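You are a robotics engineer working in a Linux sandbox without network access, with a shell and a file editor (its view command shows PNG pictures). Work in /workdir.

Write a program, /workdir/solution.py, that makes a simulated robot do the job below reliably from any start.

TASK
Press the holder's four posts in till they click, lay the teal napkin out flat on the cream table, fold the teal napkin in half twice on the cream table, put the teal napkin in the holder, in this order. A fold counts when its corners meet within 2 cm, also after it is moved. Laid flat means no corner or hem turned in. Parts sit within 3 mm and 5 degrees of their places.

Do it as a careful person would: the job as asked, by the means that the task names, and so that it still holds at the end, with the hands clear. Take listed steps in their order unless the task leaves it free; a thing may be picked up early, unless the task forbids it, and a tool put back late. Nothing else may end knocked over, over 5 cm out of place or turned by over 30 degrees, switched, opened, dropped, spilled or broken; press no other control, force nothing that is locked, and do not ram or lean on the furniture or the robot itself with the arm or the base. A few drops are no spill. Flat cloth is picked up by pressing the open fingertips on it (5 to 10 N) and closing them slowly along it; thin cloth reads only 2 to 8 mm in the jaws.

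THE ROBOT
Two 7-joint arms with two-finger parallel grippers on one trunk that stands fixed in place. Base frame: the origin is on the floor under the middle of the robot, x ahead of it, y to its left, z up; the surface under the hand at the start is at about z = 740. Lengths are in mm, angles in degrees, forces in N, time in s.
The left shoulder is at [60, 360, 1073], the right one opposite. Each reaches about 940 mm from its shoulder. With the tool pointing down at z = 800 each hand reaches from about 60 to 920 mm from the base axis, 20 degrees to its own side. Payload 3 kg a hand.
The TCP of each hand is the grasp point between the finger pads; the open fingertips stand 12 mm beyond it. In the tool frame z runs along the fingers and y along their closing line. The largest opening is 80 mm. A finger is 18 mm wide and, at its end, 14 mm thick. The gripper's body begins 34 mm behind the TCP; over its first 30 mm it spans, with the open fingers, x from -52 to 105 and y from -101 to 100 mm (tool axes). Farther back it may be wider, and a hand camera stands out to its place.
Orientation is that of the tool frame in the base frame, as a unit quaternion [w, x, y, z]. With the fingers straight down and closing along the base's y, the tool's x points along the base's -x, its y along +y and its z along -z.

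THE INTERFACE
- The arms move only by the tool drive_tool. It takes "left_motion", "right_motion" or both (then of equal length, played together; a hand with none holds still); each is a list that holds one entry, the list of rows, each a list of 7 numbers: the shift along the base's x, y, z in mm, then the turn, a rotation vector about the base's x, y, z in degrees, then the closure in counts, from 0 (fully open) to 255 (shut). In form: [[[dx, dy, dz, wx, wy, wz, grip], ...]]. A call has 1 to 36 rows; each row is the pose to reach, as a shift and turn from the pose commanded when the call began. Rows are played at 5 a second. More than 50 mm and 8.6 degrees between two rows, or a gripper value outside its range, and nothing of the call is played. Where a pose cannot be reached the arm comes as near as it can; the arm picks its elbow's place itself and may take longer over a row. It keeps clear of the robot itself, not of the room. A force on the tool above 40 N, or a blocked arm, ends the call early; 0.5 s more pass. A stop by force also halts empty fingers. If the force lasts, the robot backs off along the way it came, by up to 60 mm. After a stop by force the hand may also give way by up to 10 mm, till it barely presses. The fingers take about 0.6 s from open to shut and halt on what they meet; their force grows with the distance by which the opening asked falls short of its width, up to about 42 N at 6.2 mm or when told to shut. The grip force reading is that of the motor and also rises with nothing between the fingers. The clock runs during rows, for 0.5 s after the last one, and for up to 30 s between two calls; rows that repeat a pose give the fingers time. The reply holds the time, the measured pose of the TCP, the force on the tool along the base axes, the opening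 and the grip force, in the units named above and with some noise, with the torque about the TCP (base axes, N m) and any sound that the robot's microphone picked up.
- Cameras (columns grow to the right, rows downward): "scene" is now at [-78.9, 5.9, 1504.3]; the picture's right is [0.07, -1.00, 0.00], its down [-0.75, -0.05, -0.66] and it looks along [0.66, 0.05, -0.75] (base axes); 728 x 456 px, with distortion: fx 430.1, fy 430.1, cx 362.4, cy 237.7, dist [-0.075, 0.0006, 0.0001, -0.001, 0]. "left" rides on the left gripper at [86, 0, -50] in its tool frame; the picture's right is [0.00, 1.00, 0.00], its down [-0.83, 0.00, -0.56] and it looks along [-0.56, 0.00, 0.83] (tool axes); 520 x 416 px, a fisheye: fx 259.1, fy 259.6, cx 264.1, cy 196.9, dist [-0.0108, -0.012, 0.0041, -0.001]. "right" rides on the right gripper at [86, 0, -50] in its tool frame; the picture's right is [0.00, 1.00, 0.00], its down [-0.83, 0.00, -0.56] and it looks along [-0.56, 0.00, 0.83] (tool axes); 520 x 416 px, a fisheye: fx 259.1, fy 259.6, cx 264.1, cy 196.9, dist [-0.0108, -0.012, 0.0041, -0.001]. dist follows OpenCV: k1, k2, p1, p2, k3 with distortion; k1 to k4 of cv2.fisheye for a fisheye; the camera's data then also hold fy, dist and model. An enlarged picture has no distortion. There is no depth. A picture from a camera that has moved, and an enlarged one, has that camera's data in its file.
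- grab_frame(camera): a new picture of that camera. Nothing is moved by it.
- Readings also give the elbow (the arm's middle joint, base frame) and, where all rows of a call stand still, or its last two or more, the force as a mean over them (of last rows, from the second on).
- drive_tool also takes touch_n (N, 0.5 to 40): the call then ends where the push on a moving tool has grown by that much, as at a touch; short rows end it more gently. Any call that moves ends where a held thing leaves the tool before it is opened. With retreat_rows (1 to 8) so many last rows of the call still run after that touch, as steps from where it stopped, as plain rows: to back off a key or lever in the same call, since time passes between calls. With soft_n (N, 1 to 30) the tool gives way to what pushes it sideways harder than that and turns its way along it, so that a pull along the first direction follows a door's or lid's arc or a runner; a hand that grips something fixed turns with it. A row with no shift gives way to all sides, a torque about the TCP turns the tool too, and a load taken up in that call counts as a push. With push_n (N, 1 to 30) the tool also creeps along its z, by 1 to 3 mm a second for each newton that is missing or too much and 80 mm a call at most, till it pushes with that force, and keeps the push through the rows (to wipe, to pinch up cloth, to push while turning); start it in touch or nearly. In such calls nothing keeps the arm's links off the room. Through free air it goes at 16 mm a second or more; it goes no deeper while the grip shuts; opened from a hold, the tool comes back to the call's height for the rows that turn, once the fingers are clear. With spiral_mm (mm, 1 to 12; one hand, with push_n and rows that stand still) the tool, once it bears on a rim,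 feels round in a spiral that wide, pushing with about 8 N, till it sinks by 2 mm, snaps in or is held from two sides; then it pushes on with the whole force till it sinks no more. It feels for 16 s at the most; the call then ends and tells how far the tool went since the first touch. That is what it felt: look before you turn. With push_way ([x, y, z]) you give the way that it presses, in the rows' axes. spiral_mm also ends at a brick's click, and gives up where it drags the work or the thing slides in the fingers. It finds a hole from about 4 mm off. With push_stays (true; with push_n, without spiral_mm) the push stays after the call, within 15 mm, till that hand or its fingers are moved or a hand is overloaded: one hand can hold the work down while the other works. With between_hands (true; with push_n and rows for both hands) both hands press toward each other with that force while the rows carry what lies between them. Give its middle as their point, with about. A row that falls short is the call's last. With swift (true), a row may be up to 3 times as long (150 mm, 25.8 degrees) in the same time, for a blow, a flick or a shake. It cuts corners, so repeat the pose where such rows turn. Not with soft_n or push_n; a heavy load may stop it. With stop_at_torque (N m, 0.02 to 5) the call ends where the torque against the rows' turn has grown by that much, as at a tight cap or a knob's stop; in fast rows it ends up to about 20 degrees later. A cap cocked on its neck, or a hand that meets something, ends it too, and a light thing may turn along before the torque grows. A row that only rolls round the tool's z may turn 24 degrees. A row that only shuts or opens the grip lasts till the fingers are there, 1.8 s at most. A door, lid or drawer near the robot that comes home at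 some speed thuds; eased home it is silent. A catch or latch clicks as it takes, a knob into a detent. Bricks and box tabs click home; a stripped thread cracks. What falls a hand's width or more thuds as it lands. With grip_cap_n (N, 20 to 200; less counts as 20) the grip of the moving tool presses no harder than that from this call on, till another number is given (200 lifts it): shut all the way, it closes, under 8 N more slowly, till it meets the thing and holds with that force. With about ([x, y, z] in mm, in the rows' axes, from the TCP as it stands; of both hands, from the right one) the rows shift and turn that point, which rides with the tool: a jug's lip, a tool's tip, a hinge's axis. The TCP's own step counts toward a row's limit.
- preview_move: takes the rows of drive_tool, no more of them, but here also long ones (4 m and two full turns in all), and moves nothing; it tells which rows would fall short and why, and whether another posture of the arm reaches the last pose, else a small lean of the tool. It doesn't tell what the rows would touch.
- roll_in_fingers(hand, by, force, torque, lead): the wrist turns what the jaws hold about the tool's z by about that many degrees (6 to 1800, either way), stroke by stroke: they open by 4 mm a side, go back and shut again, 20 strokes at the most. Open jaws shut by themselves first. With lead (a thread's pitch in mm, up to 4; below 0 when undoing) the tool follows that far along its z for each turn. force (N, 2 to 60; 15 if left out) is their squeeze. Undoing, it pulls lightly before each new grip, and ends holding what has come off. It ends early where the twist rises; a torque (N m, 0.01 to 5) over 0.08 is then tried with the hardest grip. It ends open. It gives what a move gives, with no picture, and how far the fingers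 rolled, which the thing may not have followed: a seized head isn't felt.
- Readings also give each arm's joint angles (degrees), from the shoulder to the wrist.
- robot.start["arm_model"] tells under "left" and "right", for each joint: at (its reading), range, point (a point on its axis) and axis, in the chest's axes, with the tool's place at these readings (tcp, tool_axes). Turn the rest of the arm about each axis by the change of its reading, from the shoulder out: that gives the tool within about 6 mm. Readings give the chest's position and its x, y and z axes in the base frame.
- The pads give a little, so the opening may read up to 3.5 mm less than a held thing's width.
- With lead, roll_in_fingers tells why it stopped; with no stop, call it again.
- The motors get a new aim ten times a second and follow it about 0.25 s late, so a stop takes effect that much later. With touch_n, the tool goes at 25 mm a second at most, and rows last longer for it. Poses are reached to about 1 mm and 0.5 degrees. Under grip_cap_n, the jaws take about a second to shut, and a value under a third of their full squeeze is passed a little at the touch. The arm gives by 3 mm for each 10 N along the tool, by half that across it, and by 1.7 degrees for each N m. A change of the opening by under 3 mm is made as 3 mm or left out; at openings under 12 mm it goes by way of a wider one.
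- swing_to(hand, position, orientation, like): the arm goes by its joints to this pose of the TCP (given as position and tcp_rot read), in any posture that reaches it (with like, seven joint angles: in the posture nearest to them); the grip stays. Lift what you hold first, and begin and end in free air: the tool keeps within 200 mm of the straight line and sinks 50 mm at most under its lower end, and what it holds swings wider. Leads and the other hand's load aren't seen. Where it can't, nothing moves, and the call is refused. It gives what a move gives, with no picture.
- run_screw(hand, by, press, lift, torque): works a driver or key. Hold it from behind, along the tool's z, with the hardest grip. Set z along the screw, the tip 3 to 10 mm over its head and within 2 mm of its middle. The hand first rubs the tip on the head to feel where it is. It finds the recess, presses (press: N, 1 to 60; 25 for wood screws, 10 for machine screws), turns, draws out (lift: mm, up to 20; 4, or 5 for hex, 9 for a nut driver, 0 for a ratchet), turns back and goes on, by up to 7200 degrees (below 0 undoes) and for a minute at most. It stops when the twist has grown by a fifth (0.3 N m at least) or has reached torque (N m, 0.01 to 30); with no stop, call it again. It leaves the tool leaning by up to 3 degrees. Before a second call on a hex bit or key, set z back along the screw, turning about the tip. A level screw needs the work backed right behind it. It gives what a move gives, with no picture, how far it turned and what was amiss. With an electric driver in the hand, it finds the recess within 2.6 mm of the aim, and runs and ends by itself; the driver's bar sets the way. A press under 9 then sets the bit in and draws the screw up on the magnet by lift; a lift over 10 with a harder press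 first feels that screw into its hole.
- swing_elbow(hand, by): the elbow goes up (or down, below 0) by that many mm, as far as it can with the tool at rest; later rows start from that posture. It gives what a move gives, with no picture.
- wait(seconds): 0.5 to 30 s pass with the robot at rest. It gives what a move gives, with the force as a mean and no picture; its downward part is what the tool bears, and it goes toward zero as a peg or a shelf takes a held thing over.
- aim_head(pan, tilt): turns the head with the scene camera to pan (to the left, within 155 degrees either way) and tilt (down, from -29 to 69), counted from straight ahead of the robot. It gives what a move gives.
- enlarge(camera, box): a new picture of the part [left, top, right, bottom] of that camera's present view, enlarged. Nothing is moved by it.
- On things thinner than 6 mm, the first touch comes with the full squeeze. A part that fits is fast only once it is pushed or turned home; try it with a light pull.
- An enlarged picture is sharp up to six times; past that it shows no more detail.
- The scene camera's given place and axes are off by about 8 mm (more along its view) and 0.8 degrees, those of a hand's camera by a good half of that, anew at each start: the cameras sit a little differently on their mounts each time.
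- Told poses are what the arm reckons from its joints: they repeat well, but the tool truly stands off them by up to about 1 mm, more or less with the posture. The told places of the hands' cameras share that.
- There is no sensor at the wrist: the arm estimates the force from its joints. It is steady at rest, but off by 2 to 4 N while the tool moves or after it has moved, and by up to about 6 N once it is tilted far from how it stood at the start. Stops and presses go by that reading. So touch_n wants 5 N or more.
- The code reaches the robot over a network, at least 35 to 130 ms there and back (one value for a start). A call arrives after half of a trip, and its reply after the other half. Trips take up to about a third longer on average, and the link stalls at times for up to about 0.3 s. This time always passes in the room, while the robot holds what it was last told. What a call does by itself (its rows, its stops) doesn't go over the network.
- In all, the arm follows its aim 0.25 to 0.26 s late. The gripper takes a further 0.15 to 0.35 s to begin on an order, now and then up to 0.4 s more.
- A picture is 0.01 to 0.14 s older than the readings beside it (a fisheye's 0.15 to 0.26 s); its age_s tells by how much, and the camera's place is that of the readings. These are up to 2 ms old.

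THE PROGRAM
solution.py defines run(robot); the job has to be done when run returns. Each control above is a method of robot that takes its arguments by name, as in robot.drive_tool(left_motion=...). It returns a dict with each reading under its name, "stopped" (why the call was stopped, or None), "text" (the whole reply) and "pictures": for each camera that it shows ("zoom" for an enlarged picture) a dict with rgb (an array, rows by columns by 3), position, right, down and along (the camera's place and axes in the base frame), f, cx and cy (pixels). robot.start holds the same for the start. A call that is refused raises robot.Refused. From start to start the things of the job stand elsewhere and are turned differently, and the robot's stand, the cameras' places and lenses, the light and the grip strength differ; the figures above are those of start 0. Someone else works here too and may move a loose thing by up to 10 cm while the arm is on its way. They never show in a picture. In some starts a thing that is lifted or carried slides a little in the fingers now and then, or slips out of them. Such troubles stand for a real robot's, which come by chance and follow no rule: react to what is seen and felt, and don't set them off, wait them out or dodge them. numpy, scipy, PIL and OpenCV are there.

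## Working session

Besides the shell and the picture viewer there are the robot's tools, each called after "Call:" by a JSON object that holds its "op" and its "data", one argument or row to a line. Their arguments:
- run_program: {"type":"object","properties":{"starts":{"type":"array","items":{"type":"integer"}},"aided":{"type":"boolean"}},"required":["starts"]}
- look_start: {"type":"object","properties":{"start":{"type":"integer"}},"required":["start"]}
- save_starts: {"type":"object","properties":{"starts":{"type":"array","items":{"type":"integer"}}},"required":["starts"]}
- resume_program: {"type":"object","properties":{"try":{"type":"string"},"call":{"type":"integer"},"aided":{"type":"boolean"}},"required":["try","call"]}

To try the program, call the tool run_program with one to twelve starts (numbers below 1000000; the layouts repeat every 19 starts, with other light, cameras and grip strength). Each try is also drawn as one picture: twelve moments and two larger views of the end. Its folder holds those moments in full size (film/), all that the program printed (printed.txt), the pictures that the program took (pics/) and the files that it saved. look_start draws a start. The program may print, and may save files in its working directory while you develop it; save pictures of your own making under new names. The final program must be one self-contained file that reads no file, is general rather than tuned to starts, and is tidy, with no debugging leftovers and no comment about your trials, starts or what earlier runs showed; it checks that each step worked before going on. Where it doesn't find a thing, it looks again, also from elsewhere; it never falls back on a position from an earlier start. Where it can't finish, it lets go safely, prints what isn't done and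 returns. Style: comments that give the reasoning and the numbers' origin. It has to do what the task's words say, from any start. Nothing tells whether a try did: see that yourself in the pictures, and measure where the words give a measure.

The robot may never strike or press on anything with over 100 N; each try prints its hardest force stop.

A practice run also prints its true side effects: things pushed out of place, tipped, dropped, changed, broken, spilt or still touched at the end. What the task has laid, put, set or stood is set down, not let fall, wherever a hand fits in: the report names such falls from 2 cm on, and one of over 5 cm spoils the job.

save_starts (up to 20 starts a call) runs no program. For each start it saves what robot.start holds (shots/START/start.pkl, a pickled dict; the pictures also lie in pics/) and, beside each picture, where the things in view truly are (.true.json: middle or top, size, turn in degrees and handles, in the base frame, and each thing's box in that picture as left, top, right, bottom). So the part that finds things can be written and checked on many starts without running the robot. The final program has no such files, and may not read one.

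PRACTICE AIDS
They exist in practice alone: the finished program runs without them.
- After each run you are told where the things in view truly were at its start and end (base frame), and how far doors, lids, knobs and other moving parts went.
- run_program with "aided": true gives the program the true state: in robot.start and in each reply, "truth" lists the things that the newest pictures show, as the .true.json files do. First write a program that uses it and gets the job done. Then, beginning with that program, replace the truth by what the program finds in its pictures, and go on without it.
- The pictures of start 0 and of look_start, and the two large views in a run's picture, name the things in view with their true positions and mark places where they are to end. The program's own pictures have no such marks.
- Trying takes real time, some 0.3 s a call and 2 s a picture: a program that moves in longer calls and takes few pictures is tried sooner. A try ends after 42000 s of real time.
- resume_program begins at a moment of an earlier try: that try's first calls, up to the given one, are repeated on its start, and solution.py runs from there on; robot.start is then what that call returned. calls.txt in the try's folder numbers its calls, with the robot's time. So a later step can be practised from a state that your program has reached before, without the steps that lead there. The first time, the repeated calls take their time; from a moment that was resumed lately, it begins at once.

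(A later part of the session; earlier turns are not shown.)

```bash
cd /workdir && cat src/b_vision.py src/c_room.py
```

```text
# ---- The things, as measured on them ----
TABLE_SIZE = (690.0, 990.0)
HOLDER_SIDE, HOLDER_Z = 270.0, 758.0
HOLES = 121.0 * np.array([[1, 0], [0, 1], [-1, 0], [0, -1]])   # one in the middle of each side
HOLE_RADIUS = 7.3
BLOCK_SIZE, BLOCK_Z = (200.0, 40.0), 758.0
SEATS = np.array([[-75.0, 0], [-25, 0], [25, 0], [75, 0]])     # the posts' places in the block
POST_RADIUS, POST_LENGTH, POST_FOOT_Z = 7.0, 69.0, 744.0       # block and holder take 14 mm of it
BALL_RADIUS = 7.6                                              # a post ends in a ball at its top
POST_SEEN = 0.35                                               # posts score 0.5 to 0.8, bare table under 0.2
# The cameras' mount errors by the description: degrees, then mm, most along the view.
MOUNT_SPREAD = {camera: share * np.array([0.8, 0.8, 0.8, 8.0, 8.0, 20.0])
                for camera, share in (("scene", 1.0), ("left", 0.6), ("right", 0.6))}


# ---- Finding the rigid things ----

def tints(view, cream=np.zeros(3), blur=0.7):
    """Log red/green, log green/blue and log brightness, each less the table's own value.

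    Ratios hardly change in shadow, and taking the table as zero removes a camera's
    colour cast. In the first, teal is under -0.3, beech near 0.17, the holder near 0.35.
    """
    logs = np.log(cv2.GaussianBlur(view.rgb.astype(np.float32), (0, 0), blur) + 4.0)
    out = np.dstack([logs[..., 0] - logs[..., 1], logs[..., 1] - logs[..., 2], logs[..., 1]])
    return (out - cream).astype(np.float32)


def seen(view, points, margin=4):
    """Which points fall into the picture; a hand camera's own fingers and dark rim are left out."""
    uv = view.project(points)
    inside = np.all((uv > margin) & (uv < view.size - margin), axis=-1)
    if view.picture.get("model") == "fisheye":
        xy = (uv - view.middle) / view.focal
        # The fingertips begin 0.25 rad under the axis; the lens is dark beyond 1.05 rad.
        inside &= (xy[..., 1] < 0.24) & (np.linalg.norm(xy, axis=-1) < 1.0)
    return inside


def cream_of(view, area):
    """The table's tints in this camera: it fills most of that area, so the median is its own."""
    chart = Chart(np.mean(area, 0), 500.0, 8.0)
    grid = chart.grid(TABLE_Z)
    return np.median(view.sample(grid, tints(view))[chart.mask(area) & seen(view, grid)], axis=0)


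def best_rectangle(chart, score, size, angles, rim=0.0):
    """The pose at which a rectangle covers the most score, and its mean score there.

    With a rim, the score in a band that wide round it counts against it.
    """
    best = (-np.inf, None)
    half = math.ceil((math.hypot(*size) / 2 + 1.5 * rim) / chart.step) * chart.step
    stencil = Chart((0, 0), half, chart.step)
    for angle in angles:
        inner = stencil.mask(placed(rectangle(*size), (0, 0, angle)))
        band = stencil.mask(placed(rectangle(size[0] + 2 * rim, size[1] + 2 * rim), (0, 0, angle))) & ~inner
        kernel = inner / inner.sum() - band / max(band.sum(), 1)
        fit = cv2.filter2D(score.astype(np.float32), -1, kernel.astype(np.float32), borderType=cv2.BORDER_CONSTANT)
        _, value, _, cell = cv2.minMaxLoc(fit)
        if value > best[0]:
            best = (value, np.array([*chart.places(cell), angle]))
    return best[1], best[0]


def find_table(view, cream):
    chart = Chart((680.0, 50.0), np.array([560.0, 680.0]), 4.0)
    t = view.sample(chart.grid(TABLE_Z), tints(view, cream, 1.2))
    # The walls are yellower by 0.3, the counter is bluer by 0.12, the table's front is darker.
    top = (np.abs(t[..., 0]) < 0.06) & (t[..., 1] > -0.075) & (t[..., 1] < 0.12) & (t[..., 2] > -0.3)
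    pose, share = best_rectangle(chart, top, TABLE_SIZE, np.arange(-8.0, 8.1, 1.0))
    return pose if share > 0.5 else None


def box_edges(view, feature, pose, size, top_z, reach, light=None):
    """Points (place, side) of a flat box's outline, where the feature falls off outward."""
    corners = placed(rectangle(*size), pose)
    steps = np.arange(-reach, reach + 0.01, 0.25)
    found = []
    for side in range(4):
        a, b = corners[side], corners[(side + 1) % 4]
        out = -left_of(unit(b - a))
        # Where the camera sees the side face, the outline is that face's lower edge. A dark face runs
        # into its shadow there, so with `light` given the step from the top to the face is taken.
        slant = (view.eye[:2] - a) @ out / (view.eye[2] - top_z)
        image, z = (light, top_z) if light is not None and slant > 0.2 else (feature, TABLE_Z if slant > 0 else top_z)
        count = int(dist(a, b) / 4)
        feet = a + np.linspace(0.08, 0.92, count)[:, None] * (b - a)
        lines = feet[:, None] + steps[:, None] * out
        lines = np.dstack([lines, np.full(lines.shape[:2], z)])
        fall = -ndimage.gaussian_filter1d(view.sample(lines, image), 3.0, order=1, mode="nearest")
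        fall = ndimage.uniform_filter1d(fall, 3, axis=0)
        for row, i in enumerate(fall.argmax(1)):
            if 0 < i < len(steps) - 1 and fall[row, i] > 0.012 and seen(view, lines[row, i]):
                found.append((lines[row, i, :2], side))
    return found


def fit_box(view, feature, pose, size, top_z, reaches, slack, light=None):
    """A flat box's pose from its outline, and how many points of each side lie within `slack` of it."""
    for reach in reaches:
        edges = box_edges(view, feature, pose, size, top_z, reach, light)
        if len(edges) < 30:
            return pose, np.zeros(4, int)
        points, sides = np.array([e[0] for e in edges]), np.array([e[1] for e in edges])
        halves = np.where(sides % 2 == 0, size[1], size[0]) / 2

        def misfit(q):
            outward = np.array([heading(q[2] - 90 + 90 * s) for s in range(4)])[sides]
            return np.sum((points - q[:2]) * outward, axis=1) - halves

        pose = optimize.least_squares(misfit, pose, loss="soft_l1", f_scale=slack / 2).x
        fit = optimize.least_squares(misfit, pose, loss="cauchy", f_scale=slack / 2)
        pose = fit.x
    return pose, np.bincount(sides[np.abs(fit.fun) < slack], minlength=4)


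def find_holder(view, cream, table, loaded=False):
    """The holder's pose, or None. Glare gives parts of it the table's tint, so its outline decides.

    With `loaded`, the napkin may cover half of it.
    """
    chart = Chart(table, np.array([370.0, 520.0]), 3.0)
    grid = chart.grid(HOLDER_Z - 5)
    t = tints(view, cream)
    wood = np.clip(np.minimum(t[..., 0] / 0.2, 0.2 - t[..., 2] / 0.4), 0, 1) + loaded * 0.5 * (t[..., 0] < -0.15)
    score = view.sample(grid, wood.astype(np.float32)) * (seen(view, grid) & chart.mask(placed(rectangle(*TABLE_SIZE), table)))
    pose, share = best_rectangle(chart, score, (HOLDER_SIDE,) * 2, np.arange(-45.0, 45.0, 2.0), 20.0)
    if share < 0.3:
        return None
    outline = np.clip((t[..., 0] - 0.6 * t[..., 2]) / 0.5, 0, 1) * (t[..., 0] > -0.1)
    pose, counts = fit_box(view, outline, pose, (HOLDER_SIDE,) * 2, HOLDER_Z, (28.0, 12.0, 8.0), 4.0, t[..., 2])
    log("   holder", pose, round(share, 2), counts)  # DEV
    return pose if min(counts[0] + counts[2], counts[1] + counts[3]) >= 20 else None


def find_hole(view, guess, reach):
    """The middle of the dark hole within `reach` of a guess, or None."""
    if not seen(view, at(guess, HOLDER_Z), 12):
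        return None
    chart = Chart(guess, reach + 15.0, 0.5)
    light = np.log(view.sample(chart.grid(HOLDER_Z)).astype(np.float32).mean(2) + 6.0)
    radius = np.hypot(*(np.indices((51, 51)) - 25)) * chart.step
    disc, ring = radius < HOLE_RADIUS - 1, (radius > HOLE_RADIUS + 1.5) & (radius < 12.5)
    contrast = cv2.filter2D(light, -1, (ring / ring.sum() - disc / disc.sum()).astype(np.float32))
    contrast[np.linalg.norm(chart.grid(0)[..., :2] - guess[:2], axis=-1) > reach] = 0
    _, value, _, cell = cv2.minMaxLoc(contrast)
    if value < 0.25:
        return None
    # The rim is where it gets lighter outward; a circle through it is not misled by a shiny bottom.
    spokes = np.array([heading(a) for a in range(0, 360, 12)])
    steps = np.arange(3.0, 11.6, 0.25)
    rays = chart.places(cell) + spokes[:, None] * steps[:, None]
    profile = view.sample(np.dstack([rays, np.full(rays.shape[:2], HOLDER_Z)]), view.rgb.astype(np.float32)).mean(2)
    rim = rays[np.arange(len(spokes)), ndimage.gaussian_filter1d(profile, 3.0, order=1, mode="nearest").argmax(1)]
    fit = optimize.least_squares(lambda c: np.linalg.norm(rim - c[:2], axis=1) - c[2],
                                 [*chart.places(cell), HOLE_RADIUS], loss="cauchy", f_scale=0.4)
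    return fit.x[:2] if abs(fit.x[2] - HOLE_RADIUS) < 1.3 and np.median(np.abs(fit.fun)) < 0.7 else None


def holes_in(view, holder):
    """{number: place} of the holes that this view shows; nothing unless three or more form the holder's pattern."""
    found = {k: find_hole(view, guess, 15.0) for k, guess in enumerate(placed(HOLES, holder))}
    found = {k: place for k, place in found.items() if place is not None}
    if len(found) < 3:
        return {}
    # As complex numbers the places are shift + turn * pattern; a camera's error changes the scale a little.
    pattern = np.c_[np.ones(len(found)), HOLES[list(found)] @ [1, 1j]]
    places = np.array(list(found.values())) @ [1, 1j]
    misfit = pattern @ np.linalg.lstsq(pattern, places, rcond=None)[0] - places
    return found if np.abs(misfit).max() < 2.5 else {}


def fit_mounts(sightings, holder):
    """The cameras' mount errors and the holder's pose from (camera, picture, hole, pixel) sightings."""
    cameras = sorted({s[0] for s in sightings})

    def misfit(x):
        holes = placed(HOLES, x[:3])
        errors = {c: x[3 + 6 * i:9 + 6 * i] for i, c in enumerate(cameras)}
        # The told poses are good to about 0.7 mm, which weighs the holes against the spreads.
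        out = [(View(picture, errors[c]).on_level(pixel, HOLDER_Z)[0] - holes[k]) / 0.7
               for c, picture, k, pixel in sightings]
        return np.concatenate(out + [errors[c] / MOUNT_SPREAD[c] for c in cameras])

    fit = optimize.least_squares(misfit, np.r_[holder, np.zeros(6 * len(cameras))], loss="soft_l1", f_scale=2.0)
    log("   mounts", {c: fit.x[3 + 6 * i:9 + 6 * i] for i, c in enumerate(cameras)}, "rms", round(0.7 * np.sqrt(np.mean(fit.fun[:2 * len(sightings)] ** 2)), 2), "n", len(sightings), "holder", fit.x[:3])  # DEV
    return {c: fit.x[3 + 6 * i:9 + 6 * i] for i, c in enumerate(cameras)}, fit.x[:3]


def post_contrast(view, colours, feet, axes, sunk=0.0):
    """How well posts with these feet and axes (n by 3) fit the picture, `sunk` deep in a hole.

    One score each for the two sides, the ball and the foot: beech inside, another colour outside.
    """
    def units(v):
        return v / np.linalg.norm(v, axis=-1, keepdims=True)

    sight = units(feet + POST_LENGTH / 2 * axes - view.eye)
    across = units(np.cross(axes, sight))
    over = np.cross(sight, across)
    rim = np.cross(axes, across) * np.where(np.sum(axes * sight, 1, keepdims=True) < 0, 1, -1)
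    arc = np.array([heading(a) for a in np.linspace(20, 160, 10)])
    # Each mark: its place along the axis, across it, over it and on the foot's rim; its way out across and over.
    marks = np.array([(t, side * POST_RADIUS, 0, 0, side, 0) for side in (-1, 1) for t in np.linspace(sunk + 2, 52, 10)]
                     + [(POST_LENGTH - BALL_RADIUS, BALL_RADIUS * c, BALL_RADIUS * s, 0, c, s) for c, s in arc]
                     + [(sunk, POST_RADIUS * c, 0, POST_RADIUS * s, 0.5 * c, -1) for c, s in arc])
    places = feet[:, None] + marks[:, :4] @ np.stack([axes, across, over, rim], 1)
    outward = units(marks[:, 4:] @ np.stack([across, over], 1))
    inside, outside = (view.sample(places + s * outward, colours) for s in (-1.2, 1.2))
    step = np.linalg.norm((inside - outside) * [3, 3, 1], axis=-1)
    step = step / (step + 0.5) * np.clip(inside[..., 0] / 0.1, 0, 1) * seen(view, places)
    return step.reshape(-1, 4, 10).mean(2)


def find_upright_post(view, cream, guess, foot_z, reach):
    """The place of the upright post that fits best within `reach` of a guess, and its score."""
    colours, sunk = tints(view, cream), HOLDER_Z - foot_z if foot_z > TABLE_Z else 0.0
    place, best = np.asarray(guess[:2], float), []
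    # The last word is the foot's: the camera's mount was measured at that distance, not at the ball's.
    for half, step, parts in ((reach, 1.0, [0, 1, 2, 3]), (3.0, 0.25, [0, 1, 3])):
        feet = Chart(place, half, step).grid(foot_z).reshape(-1, 3)
        score = post_contrast(view, colours, feet, np.tile(UP, (len(feet), 1)), sunk)[:, parts].prod(1)
        place = feet[score.argmax(), :2]
        best.append(score.max() ** (1 / len(parts)))
    log("   post", place, "score", np.round(best, 2).tolist())  # DEV
    return place, best[0]


def yellowness(colours):
    """How much yellower than the table a colour is for its brightness: lit beech 0.15 to 0.25, all else under 0."""
    return colours[..., 1] + 0.55 * np.minimum(colours[..., 2], 0)


def find_lying_post(view, cream, guess, level):
    """The pose (middle, angle from foot to ball) of the post lying near a guessed one, and its score."""
    colours, pose = tints(view, cream), guess
    for half, step, turns in ((18.0, 1.5, range(-12, 13, 4)), (2.0, 0.5, range(-3, 4))):
        middles = Chart(pose, half, step).grid(level + POST_RADIUS).reshape(-1, 3)
        angles = [pose[2] + turn + flip for turn in turns for flip in (0, 180)]
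        axes = [np.tile(at(heading(angle), 0), (len(middles), 1)) for angle in angles]
        score = np.array([post_contrast(view, colours, middles - POST_LENGTH / 2 * a, a).prod(1) for a in axes])
        i, k = np.unravel_index(score.argmax(), score.shape)
        pose = np.r_[middles[k, :2], angles[i]]
    strip = placed(np.dstack(np.meshgrid(np.arange(-30, 30.1, 0.5), np.arange(-7, 7.1, 0.5))), pose)
    strip = view.sample(np.dstack([strip, np.full(strip.shape[:2], level + POST_RADIUS)]), colours)
    # The ball's end is the one with the neck, a crease 12 mm in from the end.
    crease = np.linalg.norm(ndimage.gaussian_filter(strip, (2, 2, 0), order=(0, 2, 0)).mean(0), axis=-1)
    if crease[9:27].max() > crease[-27:-9].max():
        pose[2] += 180
    log("   lying", pose, round(score.max() ** 0.25, 2), "crease", round(crease[9:27].max() * 1000, 1), round(crease[-27:-9].max() * 1000, 1), "yellow", round(float(np.median(yellowness(strip))), 2))  # DEV
    return pose, score.max() ** 0.25 * (np.median(yellowness(strip)) > 0.05)


def find_beech_bar(view, cream, table, known):
    """The pose of the post-sized patch of beech outside the known things (sets of points), or None."""
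    chart = Chart(table, np.array([345.0, 495.0]), 2.0)
    grid = chart.grid(TABLE_Z + 12)
    score = np.clip(yellowness(view.sample(grid, tints(view, cream))) / 0.1 - 0.3, 0, 1)
    score *= seen(view, grid) & chart.mask(placed(rectangle(TABLE_SIZE[0] - 24, TABLE_SIZE[1] - 30), table))
    for points in known:
        shade = view.eye + (points - view.eye) * (grid[0, 0, 2] - view.eye[2]) / (points[:, 2:] - view.eye[2])
< truncated lines 263-281 >
...e
    pose, share = best_rectangle(chart, score, BLOCK_SIZE, np.arange(-90.0, 90.0, 3.0), 14.0)
    return pose if share > 0.35 else None


def refine_block(view, cream, pose):
    """The block's pose from its outline in a close view, or None if the outline isn't there."""
    pose, counts = fit_box(view, beech_map(view, cream), pose, BLOCK_SIZE, BLOCK_Z, (12.0, 5.0, 3.0), 1.2)
    log("   block", pose, counts)  # DEV
    return pose if counts.sum() >= 35 and counts[1] + counts[3] >= 3 else None
# ---- The work place ----

PARK = {"left": Pose([430.0, 380.0, 1250.0]), "right": Pose([430.0, -330.0, 1250.0])}  # out of the head's view
PARK_JOINTS = (0, -33, 0, 124, 0, 89, 0)
HEAD_AIMS = ((8, 44), (20, 52), (-8, 52), (8, 36))     # the first takes in the whole table
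TRAVEL_Z = 890.0    # a carried post's foot then clears the other posts and the crumpled napkin (about 830)
POST_JAWS = 32.0    # leaves 9 mm a side round a post
HOLDER_GRIP_Z = 792.0   # the TCP at a seated post: the hand's body is then 13 mm over the others
# The hand's body with its camera, and the wrist above it (tool axes), from the robot's description.
HAND_BODY = np.array([[x, y, z] for x, y in ((-40, -101), (-40, 101), (40, 101), (110, 25), (110, -25), (40, -101))
                      for z in (-34, -100)] + [[-55, 0, -200], [55, 0, -200], [0, 55, -200], [0, -55, -200]], float)


class Room:
    """What is known of the table and the rigid things on it, and safe ways round them."""

    def __init__(self, robot):
        self.rig = Rig(robot)
        self.cream = {}
        self.table = self.holder = self.block = None
        self.seated = set()     # the holder's holes that have their posts
        self.home = None        # where the holder stood before it was slid anywhere

    # -- moving --

    def wall_gap(self, pose):
        """How far the hand stays inside the table's left, far and right edges, where walls and counter stand."""
        body = pose.p + HAND_BODY @ pose.rot.T
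        u = heading(self.table[2])
        own = (body[:, :2] - self.table[:2]) @ np.array([u, left_of(u)]).T
        return min(TABLE_SIZE[0] / 2 - own[:, 0].max(), TABLE_SIZE[1] / 2 - np.abs(own[:, 1]).max())

    def pose_at(self, hand, p, prefer=None, turns=range(-180, 181, 5), tilts=(0,), spare=0.0):
        """A pose at p that reach and walls allow, turned and tilted as little as may be; or None."""
        prefer = bearing(hand, p) if prefer is None else prefer
        for tilt in tilts:
            poses = [tilted(p, prefer + turn, tilt) for turn in turns]
            poses = [pose for pose in poses if reaches(hand, pose, spare) and self.wall_gap(pose) > -10]
            if poses:
                return min(poses, key=lambda pose: abs(pose.yaw - prefer) - 4 * min(self.wall_gap(pose), 10))
        return None

    def travel(self, hand, goal, height=TRAVEL_Z, **options):
        """Up, across and down to a pose. False if the hand was stopped or fell short."""
        start = self.rig.pose(hand)
        way = [goal]
        if goal.p[2] < height:
            way.insert(0, goal.at_height(height))
        if start.p[2] < height - 3:
            way.insert(0, start.at_height(height))
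        if dist(start.p[:2], goal.p[:2]) < 25 and abs(start.yaw - goal.yaw) < 10:
            way = [goal]
        reply = self.rig.follow({hand: way}, **options)
        self.mind_elbow(hand)
        return not reply["stopped"] and dist(self.rig.pose(hand).p, goal.p) < 8

    def mind_elbow(self, hand):
        """Untwists the left arm when its elbow, some 70 mm thick, strays toward the wall."""
        if hand == "left" and self.rig.now["left_elbow"][1] > self.table[1] + TABLE_SIZE[1] / 2 - 115:
            pose, joints = self.rig.pose(hand), list(self.rig.now["left_joint angles"])
            joints[0], joints[2] = -bearing(hand, pose.p), 0.0
            self.rig.swing(hand, pose, joints)

    def park(self, hands=HANDS):
        """Takes the hands out of the head's view; by the joints, which also resets the elbows."""
        away = {h: self.rig.pose(h) for h in hands if dist(self.rig.pose(h).p, PARK[h].p) > 10}
        # Such a swing may sink by 50 mm.
        low = {h: pose.at_height(TRAVEL_Z + 55) for h, pose in away.items() if pose.p[2] < TRAVEL_Z + 50}
        if low:
            self.rig.go(low)
        for hand in away:
            self.rig.swing(hand, PARK[hand], PARK_JOINTS)

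    def settle(self, hand, goal):
        """Takes out the millimetre or two by which a long move ends off its goal."""
        for _ in range(3):
            if dist(self.rig.pose(hand).p, goal.p) > 0.5:
                self.rig.go({hand: goal}, rest=1)

    # -- looking --

    def look_from(self, aim):
        """The head's view with that pan and tilt."""
        if dist(self.rig.now["head pan, tilt"], aim) > 1:
            self.rig.note(self.rig.robot.aim_head(pan=aim[0], tilt=aim[1]))
        return self.look("scene")

    def look_closely(self, outline):
        """An enlarged view from the head of that outline on the table."""
        return self.rig.enlarge(self.look("scene"), [at(p, TABLE_Z) for p in outline])

    def look(self, camera):
        view = self.rig.look(camera)
        if camera not in self.cream:
            # Before the table is found: the part ahead of the robot that any table it works at covers.
            area = (placed(rectangle(450, 750), (675, 75, 0)) if self.table is None
                    else placed(rectangle(*TABLE_SIZE), self.table))
            self.cream[camera] = cream_of(view, area)
        return view

    def find_things(self):
        """Table, holder and block from the head's camera, turning the head if one is missing."""
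        for aim in HEAD_AIMS:
            view, cream = self.look_from(aim), self.cream["scene"]
            table = find_table(view, cream)
            holder = None if table is None else find_holder(view, cream, table)
            block = None if holder is None else find_block(view, cream, table, holder)
            if block is not None:
                self.table, self.holder, self.block = table, holder, block
                return view
        raise Trouble("the table, the holder or the posts' block was not found")

    def survey(self):
        """Finds the things, and the cameras' mount errors from the holder's holes seen from several sides."""
        self.park()
        scene = self.find_things()
        sightings = []

        def sight(camera, view):
            holder = find_holder(view, self.cream[camera], self.table)
            if holder is not None:
                holder[2] = self.holder[2] + wrap(holder[2] - self.holder[2], 90)
                if dist(holder[:2], self.holder[:2]) < 60:
                    sightings.extend((camera, view.picture, k, view.project(at(place, HOLDER_Z)))
                                     for k, place in holes_in(view, holder).items())

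        sight("scene", self.rig.enlarge(scene, [at(p, HOLDER_Z) for p in placed(rectangle(400, 400), self.holder)]))
        for hand in HANDS:
            away = heading(bearing(hand, self.holder))
            short = max(0.0, dist(self.holder[:2], SHOULDER[hand][:2]) - 720)
            spot = self.holder[:2] - away * short
            spot[1] = max(spot[1], self.table[1] - TABLE_SIZE[1] / 2 + 150)
            for turn, z in ((40, 950), (-35, 1000), (-115, 1000)):
                self.travel(hand, Pose(at(spot, z), angle_of(away) + turn * SIDE[hand], away * min(short / 8, 15)), rest=1)
                sight(hand, self.look(hand))
            self.park([hand])
        if min(sum(s[0] == camera for s in sightings) for camera in self.rig.mount) < 3:
            return False
        mounts, holder = fit_mounts(sightings, self.holder)
        self.rig.mount.update(mounts)
        self.find_things()
        if dist(holder[:2], self.holder[:2]) < 8:
            self.holder = holder
        return True

    def refind_holder(self):
        """The holder's pose anew from the head, with its holes keeping their numbers."""
        self.park()
        for aim, loaded in itertools.product(HEAD_AIMS, (False, True)):
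            holder = find_holder(self.look_from(aim), self.cream["scene"], self.table, loaded)
            if holder is not None:
                self.holder = np.r_[holder[:2], self.holder[2] + wrap(holder[2] - self.holder[2], 90)]
                return
        raise Trouble("the holder is no longer to be seen")

    def refind_block(self):
        """The block's pose anew from the head, unless the closer look before still agrees with that."""
        self.park()
        block = find_block(self.look_from(HEAD_AIMS[0]), self.cream["scene"], self.table, self.holder)
        if block is not None and dist(block[:2], self.block[:2]) > 18:
            self.block = np.r_[block[:2], self.block[2] + wrap(block[2] - self.block[2], 180)]

    def grip_post(self, hand, pose, foot_z):
        """Shuts the jaws on the upright post near that pose, after a last look; False if it isn't there."""
        self.travel(hand, pose.at_height(foot_z + POST_LENGTH + 47), opening=POST_JAWS, rest=1)
        place, score = find_upright_post(self.look(hand), self.cream[hand], pose.p, foot_z, 16.0)
        if score < POST_SEEN:
            return False
        pose = Pose(at(place, pose.p[2]), pose.yaw, pose.lean)
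        above = pose.at_height(foot_z + POST_LENGTH + TIP + 6)
        self.rig.go({hand: above})
        self.settle(hand, above)
        self.rig.go({hand: pose}, touch_n=8)
        if self.rig.pose(hand).p[2] < above.p[2] - 15:     # past the post's top, so it is between the fingers
            self.settle(hand, pose)
            self.rig.set_jaws([hand], 0.0, rows=2)
        log("  grip", hand, pose, "w", self.rig.width(hand), "t", self.rig.now["time_s"])  # DEV
        if not self.holds_post(hand):
            self.let_go_post(hand)
        return self.holds_post(hand)

    def holds_post(self, hand):
        return abs(self.rig.width(hand) - 2 * POST_RADIUS) < 3.0

    def let_go_post(self, hand):
        self.rig.set_jaws([hand], POST_JAWS, rows=3)
        self.rig.go({hand: self.rig.pose(hand).at_height(TRAVEL_Z)}, speed=150)

    def slide_holder(self, goal, near=10.0, square=5.0):
        """Slides the holder by a seated post to within `near` mm and `square` degrees of a pose."""
        for _ in range(6):
            self.refind_holder()
            self.home = self.holder if self.home is None else self.home
            log("  slide: holder", self.holder, "goal", goal, devtruth(self.rig, "napkin holder"), "t", self.rig.now["time_s"])  # DEV
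            if dist(self.holder[:2], goal[:2]) < near and abs(self.holder[2] - goal[2]) < square:
                return True
            move = next(filter(None, (self.holder_move(hand, self.holder + part * (goal - self.holder))
                                      for part in (1.0, 0.5) for hand in HANDS[::-1])), None)
            if move is None:
                return False
            hand, start, end = move
            if self.grip_post(hand, start, POST_FOOT_Z):
                self.rig.go({hand: end}, speed=60)
                log("    slid", start, end, self.rig.force(hand), self.rig.now[hand + "_ft_torque"])  # DEV
                self.let_go_post(hand)
        return False

    def holder_move(self, hand, goal):
        """(hand, pose at a post, pose at that post's goal), or None.

        A round post turns in the jaws under about 0.25 N m, so the one is taken about which the
        table's friction has the least moment: in line with the shift, or off it to suit the turn.
        """
        shift, turn = goal[:2] - self.holder[:2], goal[2] - self.holder[2]
        spin = 103.0 ** 2 * math.radians(turn)      # friction acts 103 mm from such a square's middle on average

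        def moment(k):
            arms = [placed(HOLES[k], pose) - pose[:2] for pose in (self.holder, goal)]
            return max(abs(spin - left_of(arm) @ shift) for arm in arms)

        for k in sorted(self.seated, key=moment):
            here, there = (at(placed(HOLES[k], pose), HOLDER_GRIP_Z) for pose in (self.holder, goal))
            for swing in sorted(range(-100, 101, 10), key=abs):
                yaw = bearing(hand, here) + swing - turn / 2
                ends = Pose(here, yaw), Pose(there, yaw + turn)
                if all(reaches(hand, pose, 5.0) and self.wall_gap(pose) > 5 for pose in ends):
                    return (hand, *ends)
        return None

    def sight_block(self):
        """The block's exact pose from close by; if it has been moved, the head finds it again."""
        for _ in range(3):
            spot = at(self.block, 915.0)
            spot[1] = min(spot[1], self.table[1] + TABLE_SIZE[1] / 2 - 115)
            spot[:2] = within_reach("left", spot, 750.0)
            along = wrap(self.block[2], 180)
            pose = self.pose_at("left", spot, along, tilts=(0, -15))
            if pose is not None and self.travel("left", pose, rest=1):
                view, cream = self.look("left"), self.cream["left"]
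                rough = find_block(view, cream, self.table, self.holder)
                if rough is not None:
                    rough[2] = self.block[2] + wrap(rough[2] - self.block[2], 180)
                    exact = refine_block(view, cream, rough)
                    near = dist(rough[:2], self.block[:2]) < 40
                    self.block = rough if exact is None else exact
                    if exact is not None and near:
                        return
                    continue
            self.refind_block()
        raise Trouble("the posts' block could not be made out")

    def teal_on_table(self, view, camera, chart):
        """The chart's cells where this view shows the napkin."""
        teal = view.sample(chart.grid(TABLE_Z + 1), tints(view, self.cream[camera]))[..., 0] < -0.15
        return teal & seen(view, chart.grid(TABLE_Z)) & chart.mask(placed(rectangle(*TABLE_SIZE), self.table))

    def level_at(self, p):
        """The height of what lies under a place: the holder's top or the table's."""
        outline = placed(rectangle(HOLDER_SIDE, HOLDER_SIDE), self.holder).astype(np.float32)
        return HOLDER_Z if cv2.pointPolygonTest(outline, (float(p[0]), float(p[1])), False) > 0 else TABLE_Z

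    def free_table(self, chart):
        """The chart's cells of the table that the holder and the block leave free."""
        return (chart.mask(placed(rectangle(*TABLE_SIZE), self.table))
                & ~chart.mask(placed(rectangle(HOLDER_SIDE, HOLDER_SIDE), self.holder))
                & ~chart.mask(placed(rectangle(*BLOCK_SIZE), self.block)))


def within_reach(hand, p, radius):
    """The level place nearest to p that lies within that radius of the hand's shoulder."""
    out = np.asarray(p[:2]) - SHOULDER[hand][:2]
    return SHOULDER[hand][:2] + unit(out) * min(np.linalg.norm(out), radius)
```

```bash
cd /workdir && cat src/d_posts.py
```

```text
# ---- Step 1: the posts ----

POST_HOLD = 41.0    # the TCP above a held post's foot: the post's top stays 6 mm under the palm
STRAIGHT_DOWN = [0.0, 0.0, -1.0]
SIGHT = 45.0        # with a held post's foot so high over a hole, the camera sees the hole past it
PECK = 4.0          # aiming so far under a rim presses on it with 13 N, as the arm gives 3 mm for 10 N
ENTERED = 3.2       # a foot that sinks so far is past the bevel of 2 mm; the catch is 10 mm down
# A hole takes a foot within 1 mm. Places to try, along and across the hand; a post can only swivel along it.
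PECKS = ((-1.5, 0), (1.5, 0), (0, 1.3), (0, -1.3), (-3, 0), (3, 0))
LOOSE_SEEN = 0.5    # where no post is known to be: true ones score from 0.6, edges of other things under 0.5


class Posts:
    """Takes the posts from their block and presses them into the holder."""

    def __init__(self, room):
        self.room, self.rig = room, room.rig
        self.in_block = [0, 1, 2, 3] * 2    # seats that may hold a post, each to be tried twice
        self.loose = False                  # whether a post is out of the block and in no hand
        self.stood = None                   # where that post was stood, if it was
        self.clicks = 0                     # the clicks heard before the present post
        self.offset = None                  # the TCP from a hole as seen, with the held post in it (hand's axes)

    def pose_over(self, hand, place, z, tilt=0.0, spare=0.0):
        """The pose that has a held post's foot at that place and height, or None."""
        return self.room.pose_at(hand, at(place, z + POST_HOLD), tilts=(tilt,), spare=spare)

    def lift(self, hand):
        self.rig.go({hand: self.rig.pose(hand).moved(22 * UP)}, speed=50)
        self.rig.go({hand: self.rig.pose(hand).at_height(TRAVEL_Z)})

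    def crosswise(self, hand, pose):
        """That pose turned a quarter round the vertical, or None if the hand has no room for it."""
        return self.room.pose_at(hand, pose.p, pose.yaw, (90, -90), (pose.tilt,))

    def regrip_crosswise(self, hand, pose):
        """Lets go of the standing post and shuts on it from a quarter turn away, which centres it both ways."""
        pose = self.crosswise(hand, pose) or pose
        self.rig.set_jaws([hand], POST_JAWS, rows=3)
        self.rig.go({hand: pose}, speed=60, rest=1)
        self.room.settle(hand, pose)
        self.rig.set_jaws([hand], 0.0, rows=3)

    def sight_hole(self, hand, pose):
        """Where the hand's camera puts the hole under that pose, or None."""
        self.room.travel(hand, pose.at_height(HOLDER_Z + POST_HOLD + SIGHT), rest=2)
        return find_hole(self.room.look(hand), pose.p[:2], 14.0)

    def take_from_block(self):
        """Takes the farthest post with the left hand, which may tilt for those close to its shoulder."""
        if not self.in_block:
            raise Trouble("a post is missing")
        self.room.sight_block()
        places = placed(SEATS, self.room.block)
        seat = max(self.in_block, key=lambda k: dist(places[k], SHOULDER["left"][:2]))
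        # Within 55 degrees of crosswise, the fingers pass between the neighbours.
        pose = self.room.pose_at("left", at(places[seat], POST_FOOT_Z + POST_HOLD), wrap(self.room.block[2], 180),
                                 range(-55, 56, 5), (0, -10, -20, -30))
        if pose is None:
            raise Trouble("a post in the block is out of reach")
        self.in_block.remove(seat)
        if not self.room.grip_post("left", pose, POST_FOOT_Z):
            return None
        self.in_block = [k for k in self.in_block if k != seat]
        # The seat is a hole at the holder's height, and this is where the hand stands with the post in it.
        # Measuring that takes out both the camera's error and the post's place in the jaws.
        pose = self.rig.pose("left")
        self.rig.go({"left": pose.moved(22 * UP)}, speed=50)
        hole = self.sight_hole("left", pose)
        self.offset = None if hole is None else placed(pose.p[:2] - hole, (0, 0, -pose.yaw))
        log("  seat offset", self.offset)  # DEV
        return "left"

    def take_upright(self, place, foot_z, hole):
        """Takes a post that stands free, if it can with a hand that reaches the hole."""
        for hand in sorted(HANDS, key=lambda h: not self.reached_by(h, hole)):
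            pose = self.room.pose_at(hand, at(place, foot_z + POST_HOLD + 1), tilts=(0, 15, -20))
            if pose is not None:
                self.room.park([OTHER[hand]])
                if not self.room.grip_post(hand, pose, foot_z):
                    return None
                if foot_z == self.room.level_at(place):
                    self.regrip_crosswise(hand, self.rig.pose(hand))
                self.lift(hand)
                return hand
        return None

    def take_lying(self, post, level):
        """One hand takes a lying post by its foot and offers the ball to the other, which is returned."""
        # The ball must point away from the camera, where the hand's body is short.
        grip = at(placed([12.0 - POST_LENGTH / 2, 0.0], post), level + TIP + 1.5)
        options = []
        for hand in HANDS:
            middle = bearing(hand, grip) + np.mean(ROLL_RANGE[hand])
            yaw = middle + wrap(post[2] - middle)
            pose = self.room.pose_at(hand, grip, yaw, range(-30, 31, 5), (0, 12, -15, -28))
            if pose is not None:
                options.append((abs(pose.yaw - yaw) + abs(pose.tilt), hand, pose))
        if not options:
            return None
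        _, giver, pose = min(options, key=lambda option: option[0])
        taker = OTHER[giver]
        self.room.park([taker])
        pose = pose.moved(9 * abs(math.sin(math.radians(pose.tilt))) * UP)     # a tilted finger's corner dips
        self.room.travel(giver, pose.at_height(TRAVEL_Z), opening=POST_JAWS)
        self.rig.go({giver: pose.at_height(HOLDER_Z + 85)}, speed=100)     # the hand's body is over any post
        self.room.settle(giver, pose.at_height(HOLDER_Z + 85))
        self.rig.go({giver: pose}, touch_n=8)
        if self.rig.pose(giver).p[2] < pose.p[2] + 4:
            self.rig.set_jaws([giver], 0.0, rows=3)
        log("  lying grip", giver, pose, self.rig.pose(giver), self.rig.width(giver))  # DEV
        if not self.room.holds_post(giver):
            self.room.let_go_post(giver)
            return None
        self.lift(giver)
        # Each hand leans by 45 degrees, and their jaws cross, so that the second pair sets the post straight.
        toward = np.array([0.0, -SIDE[giver]])
        offer = tilted(at((self.room.table[0] - 100, 0.0), 930.0), angle_of(toward), pose.tilt + 45)
        if not self.room.travel(giver, Pose(offer.p, offer.yaw, pose.tilt * toward)):
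            return giver
        self.rig.go({giver: offer}, rest=1)
        self.room.settle(giver, offer)
        along, under = unit(at(toward, 1)), unit(at(toward, -1))
        take = Pose(offer.p + (pose.p[2] - level - POST_RADIUS) * under + (POST_HOLD + 5 - 12) * along, 0.0, -45 * toward)
        self.rig.go({taker: take.moved(90 * along)}, opening=POST_JAWS)
        self.room.settle(taker, take.moved(90 * along))
        self.rig.go({taker: take}, speed=60, rest=1)
        self.room.settle(taker, take)
        self.rig.set_jaws([taker], 0.0, rows=3)
        log("  handover", offer, take, self.rig.pose(taker), self.rig.width(giver), self.rig.width(taker), self.rig.force(taker))  # DEV
        holder = taker if self.room.holds_post(taker) else giver
        self.rig.set_jaws([OTHER[holder]], POST_JAWS)
        self.rig.go({giver: offer.moved(-70 * along), taker: take.moved(70 * along)})
        self.rig.go({h: Pose(self.rig.pose(h).p + [0, 80 * SIDE[h], 0], self.rig.pose(h).yaw) for h in HANDS})
        self.room.park([OTHER[holder]])
        return holder

    def views_of_table(self):
        """The head's view, and then the hands' views behind what hides things from it."""
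        table = self.room.table
        self.room.park()
        yield "scene", self.room.look_closely(placed(rectangle(*TABLE_SIZE), table))
        for hand in HANDS:
            for spot in ((120, 300), (120, 60), (-150, 250)):
                self.room.park([OTHER[hand]])
                place = within_reach(hand, placed(spot * np.array([1, SIDE[hand]]), table), 720.0)
                pose = self.room.pose_at(hand, at(place, 1000.0), tilts=(0, -20))
                if pose is not None and self.room.travel(hand, pose, rest=1):
                    yield hand, self.room.look(hand)

    def examine(self, view, bar):
        """A close look at a patch of beech: (score, lying or not, pose or place, height of what bears it), or None."""
        room = self.room
        # Seen from its side, a lying post shows which end is the ball, and an upright one shows as such.
        hand = min(HANDS, key=lambda h: abs(dist(bar[:2], SHOULDER[h][:2]) - 550))
        side = bearing(hand, bar) + wrap(bar[2] + 90 - bearing(hand, bar), 180)
        pose = room.pose_at(hand, at(within_reach(hand, bar, 760.0), HOLDER_Z + 120), side, tilts=(0, -20))
        room.park([OTHER[hand]])
        if pose is None or not room.travel(hand, pose, rest=1):
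            return None
        close, cream, holes, fits = room.look(hand), room.cream[hand], placed(HOLES, room.holder), []
        for level in (TABLE_Z, HOLDER_Z):
            middle = view.on_level(view.project(at(bar, TABLE_Z + 12)), level + POST_RADIUS)[0]
            post, score = find_lying_post(close, cream, np.r_[middle, bar[2]], level)
            if room.level_at(post) == level:
                fits.append((score, True, post, level))
            for z in (level,) if level == TABLE_Z else (level, level - 10):     # on the holder or in a hole
                place, score = find_upright_post(close, cream, middle + 25 * unit(view.eye[:2] - middle), z, 24.0)
                nearest = min(range(4), key=lambda k: dist(place, holes[k]))
                if dist(place, holes[nearest]) < 25 and nearest in room.seated:
                    continue
                if room.level_at(place) == level and (dist(place, holes[nearest]) < 5) == (z < level):
                    fits.append((score, False, place, z))
        log("  examine", bar, fits, devtruth(self.rig, "beech post"))  # DEV
        return max(fits, key=lambda fit: fit[0], default=None)

    def take_loose(self, hole):
        """Takes the post that was stood for the other hand, or seeks one that has fallen or been moved."""
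        stood, self.stood, self.offset = self.stood, None, None
        if stood is not None:
            return self.take_upright(stood, TABLE_Z, hole)
        room = self.room
        self.rig.wait(6)    # a fallen post rolls on for some seconds
        room.refind_holder()
        room.refind_block()
        stake = [at(p, z) for p in rectangle(16, 16) for z in (HOLDER_Z, POST_FOOT_Z + POST_LENGTH + 2)]
        known = [stake + at(placed(HOLES[k], room.holder), 0) for k in room.seated]
        known += [stake + at(placed(SEATS[k], room.block), 0) for k in set(self.in_block)]
        known += [np.array([at(p, z) for p in placed(rectangle(*BLOCK_SIZE), room.block) for z in (TABLE_Z, BLOCK_Z)])]
        for camera, view in self.views_of_table():
            for _ in range(2):
                bar = find_beech_bar(view, room.cream[camera], room.table, known)
                if bar is None:
                    break
                score, lying, post, level = self.examine(view, bar) or (0, None, None, None)
                if score > LOOSE_SEEN:
                    return self.take_lying(post, level) if lying else self.take_upright(post, level, hole)
                known.append(np.array([at(p, TABLE_Z + 12) for p in placed(rectangle(60, 12), bar)]))
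        # It is not on the table, so it may have dropped back into its seat.
        self.loose, self.in_block = False, self.in_block + [k for k in range(4) if k not in self.in_block]
        return None

    def relay_spot(self):
        """Open table that both hands reach, where a post can stand while the hands change."""
        chart = Chart(self.room.table, np.array([360.0, 510.0]), 5.0)
        teal = self.room.teal_on_table(self.room.look("scene"), "scene", chart)
        space = ndimage.distance_transform_edt(self.room.free_table(chart) & ~teal) * chart.step
        places = chart.grid(0)[..., :2]
        for hand in HANDS:
            radius = np.linalg.norm(places - SHOULDER[hand][:2], axis=-1)
            space[(radius > 740) | (radius < 350)] = 0
        score = np.minimum(space, 80) - 0.02 * np.linalg.norm(places - self.room.holder[:2], axis=-1)
        return places[np.unravel_index(score.argmax(), score.shape)]

    def push_down(self, hand, force):
        """Pushes straight down with shut jaws till the hand sinks no more, and returns the TCP's height."""
        for _ in range(5):
            self.rig.set_jaws([hand], 0.0, rest=4, push_n=force, push_way=STRAIGHT_DOWN)
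            log("  push", force, self.rig.pose(hand), self.rig.force(hand), "t", self.rig.now["time_s"])  # DEV
            if self.rig.force(hand)[2] > 0.8 * force:
                break
        return self.rig.pose(hand).p[2]

    def peck(self, hand, pose):
        """Sets the held post down at that pose, lets it sink if it will, and returns the TCP's height.

        Rubbing it along, or pressing for long, would swivel it in the jaws.
        """
        over = pose.moved(3 * UP)
        self.rig.follow({hand: [self.rig.pose(hand).at_height(over.p[2] + PECK), over]}, speed=40, rest=1)
        self.room.settle(hand, over)
        aim = over.p[2]
        for step in (3 + PECK, 2.5, 2.5):
            self.rig.go({hand: self.rig.pose(hand).moved(-step * UP)}, speed=15)
            aim -= step
            if self.rig.pose(hand).p[2] - aim > 0.8 * PECK:
                break
        log("  peck", pose, self.rig.pose(hand).p, self.rig.force(hand), "t", self.rig.now["time_s"])  # DEV
        return self.rig.pose(hand).p[2]

    def bear(self, hand, pose):
        """Lowers the held post onto what it should just touch at that pose, and returns the TCP's height.

        It feels its way from 30 mm up, since the post may have slid down in the fingers.
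        """
        self.rig.go({hand: pose.moved(30 * UP)}, rest=1)
        for _ in range(3):
            if not self.rig.go({hand: pose.moved(5 * UP)}, touch_n=7)["stopped"]:
                break
            level = self.rig.pose(hand).p[2]
            if self.peck(hand, pose.at_height(level)) > level - ENTERED:    # else the touch was a false one
                return self.rig.pose(hand).p[2]
        return self.peck(hand, pose)

    def stand(self, hand):
        """Stands the held post on open table and leaves it."""
        spot = self.relay_spot()
        pose = self.pose_over(hand, spot, TABLE_Z, self.rig.pose(hand).tilt) or self.pose_over(hand, spot, TABLE_Z)
        self.room.travel(hand, pose.moved(30 * UP))
        if self.room.holds_post(hand):
            self.bear(hand, pose)
            self.stood = spot
        self.room.let_go_post(hand)

    def aim(self, hand, pose):
        """The pose that has the held post's foot at the mouth of the hole near that pose, or None."""
        for _ in range(2):      # the second look is from straight above it, as at the block
            hole = self.sight_hole(hand, pose)
            if hole is None:
                return None
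            pose = Pose(at(hole, pose.p[2]), pose.yaw, pose.lean)
        offset, turned = self.offset, self.crosswise(hand, pose)
        if offset is None:
            # The camera's error turns with the hand, so a second look from a quarter turn away shows it.
            other = turned and self.sight_hole(hand, turned)
            swing = np.array([placed(np.eye(2), (0, 0, p.yaw)).T for p in (pose, turned or pose)])
            offset = np.zeros(2) if other is None else np.linalg.solve(swing[0] - swing[1], other - hole)
        log("  aim", hand, hole, offset, self.offset is None, [t for t in devtruth(self.rig, "beech post") if t[0][2] > 800], self.rig.pose(hand))  # DEV
        return Pose(at(placed(offset, (*hole, pose.yaw)), pose.p[2]), pose.yaw, pose.lean)

    def set_in(self, hand, pose):
        """Feels for the hole round that pose; True once the foot has gone in."""
        rim = self.bear(hand, pose)
        if rim < pose.p[2] - ENTERED:
            return True
        for spot in PECKS:
            if self.clicked() or not self.room.holds_post(hand):
                break
            if self.peck(hand, Pose(at(placed(spot, (*pose.p[:2], pose.yaw)), rim), pose.yaw, pose.lean)) < rim - ENTERED:
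                return True
        return False

    def clicked(self):
        """Whether a catch has been heard to take since the last post was seated."""
        return self.rig.clicks > self.clicks

    def press_home(self, hand):
        """Presses the post that has entered a hole till it clicks."""
        for _ in range(3):
            if self.clicked() or not self.room.holds_post(hand):
                return
            self.push_down(hand, 12)    # down to the catch
            grip = self.rig.pose(hand)
            if self.clicked():
                return
            # The hard push goes on the ball: in a grip the post would jam, as the arm gives sideways.
            home = Pose(at(grip.p, POST_FOOT_Z + POST_LENGTH + TIP), grip.yaw)
            self.rig.set_jaws([hand], POST_JAWS, rows=3)
            self.rig.follow({hand: [grip.at_height(home.p[2] + 16), home.moved(16 * UP)]}, speed=100)
            self.rig.set_jaws([hand], 0.0)
            self.rig.go({hand: home.moved(-3 * UP)}, touch_n=7)
            if self.rig.pose(hand).p[2] > home.p[2] - 2:    # else there is no post under the fingers
                self.push_down(hand, 30)
            self.rig.go({hand: home.moved(16 * UP)}, speed=100)
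            if not self.clicked():      # it is wedged aslant
                self.rig.set_jaws([hand], POST_JAWS)
                self.rig.go({hand: grip}, touch_n=8)
                self.regrip_crosswise(hand, self.rig.pose(hand))

    def insert(self, hand, hole):
        """Presses the held post into that hole; True once it has clicked."""
        self.clicks = self.rig.clicks
        for _ in range(2):
            pose = self.pose_over(hand, placed(HOLES[hole], self.room.holder), HOLDER_Z, self.rig.pose(hand).tilt)
            if pose is None or not self.room.holds_post(hand):
                return False
            pose = self.aim(hand, pose)
            if pose is None:
                self.room.refind_holder()
                continue
            if self.room.holds_post(hand) and self.set_in(hand, pose):
                self.press_home(hand)
            if self.clicked():
                self.room.let_go_post(hand)
                self.room.seated.add(hole)
            else:
                self.lift(hand)
            break
        return self.clicked()

    def reached_by(self, hand, hole, tilt=0.0):
        place = placed(HOLES[hole], self.room.holder)
        return all(self.pose_over(hand, place, HOLDER_Z + lift, t, spare=5.0) for lift in (0, 60) for t in (0.0, tilt))

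    def next_hole(self):
        """An empty hole within reach; if there is none, the holder is drawn nearer."""
        for _ in range(3):
            empty = sorted(set(range(4)) - self.room.seated,
                           key=lambda k: -dist(placed(HOLES[k], self.room.holder), SHOULDER["left"][:2]))
            for hand in HANDS:
                for hole in empty:
                    if self.reached_by(hand, hole):
                        return hole
            # 620 mm from the shoulder, every hole lies within the 765 that a hand reaches upright.
            self.room.slide_holder(np.r_[within_reach("right", self.room.holder, 620.0), self.room.holder[2]], 20, 20)
        raise Trouble("a hole of the holder is out of reach")

    def run(self):
        for _ in range(20):     # a post takes one round, two if it changes hands, more if it slips
            hole = self.next_hole()
            hand = self.take_loose(hole) if self.loose else self.take_from_block()
            if hand is None:
                continue
            self.loose = not (self.reached_by(hand, hole, self.rig.pose(hand).tilt) and self.insert(hand, hole))
            if len(self.room.seated) == 4:
                return
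            if self.loose and self.room.holds_post(hand):
                self.stand(hand)
            if not self.loose and hand == "right":
                self.room.park([hand])
        raise Trouble("a post would not go in")
```

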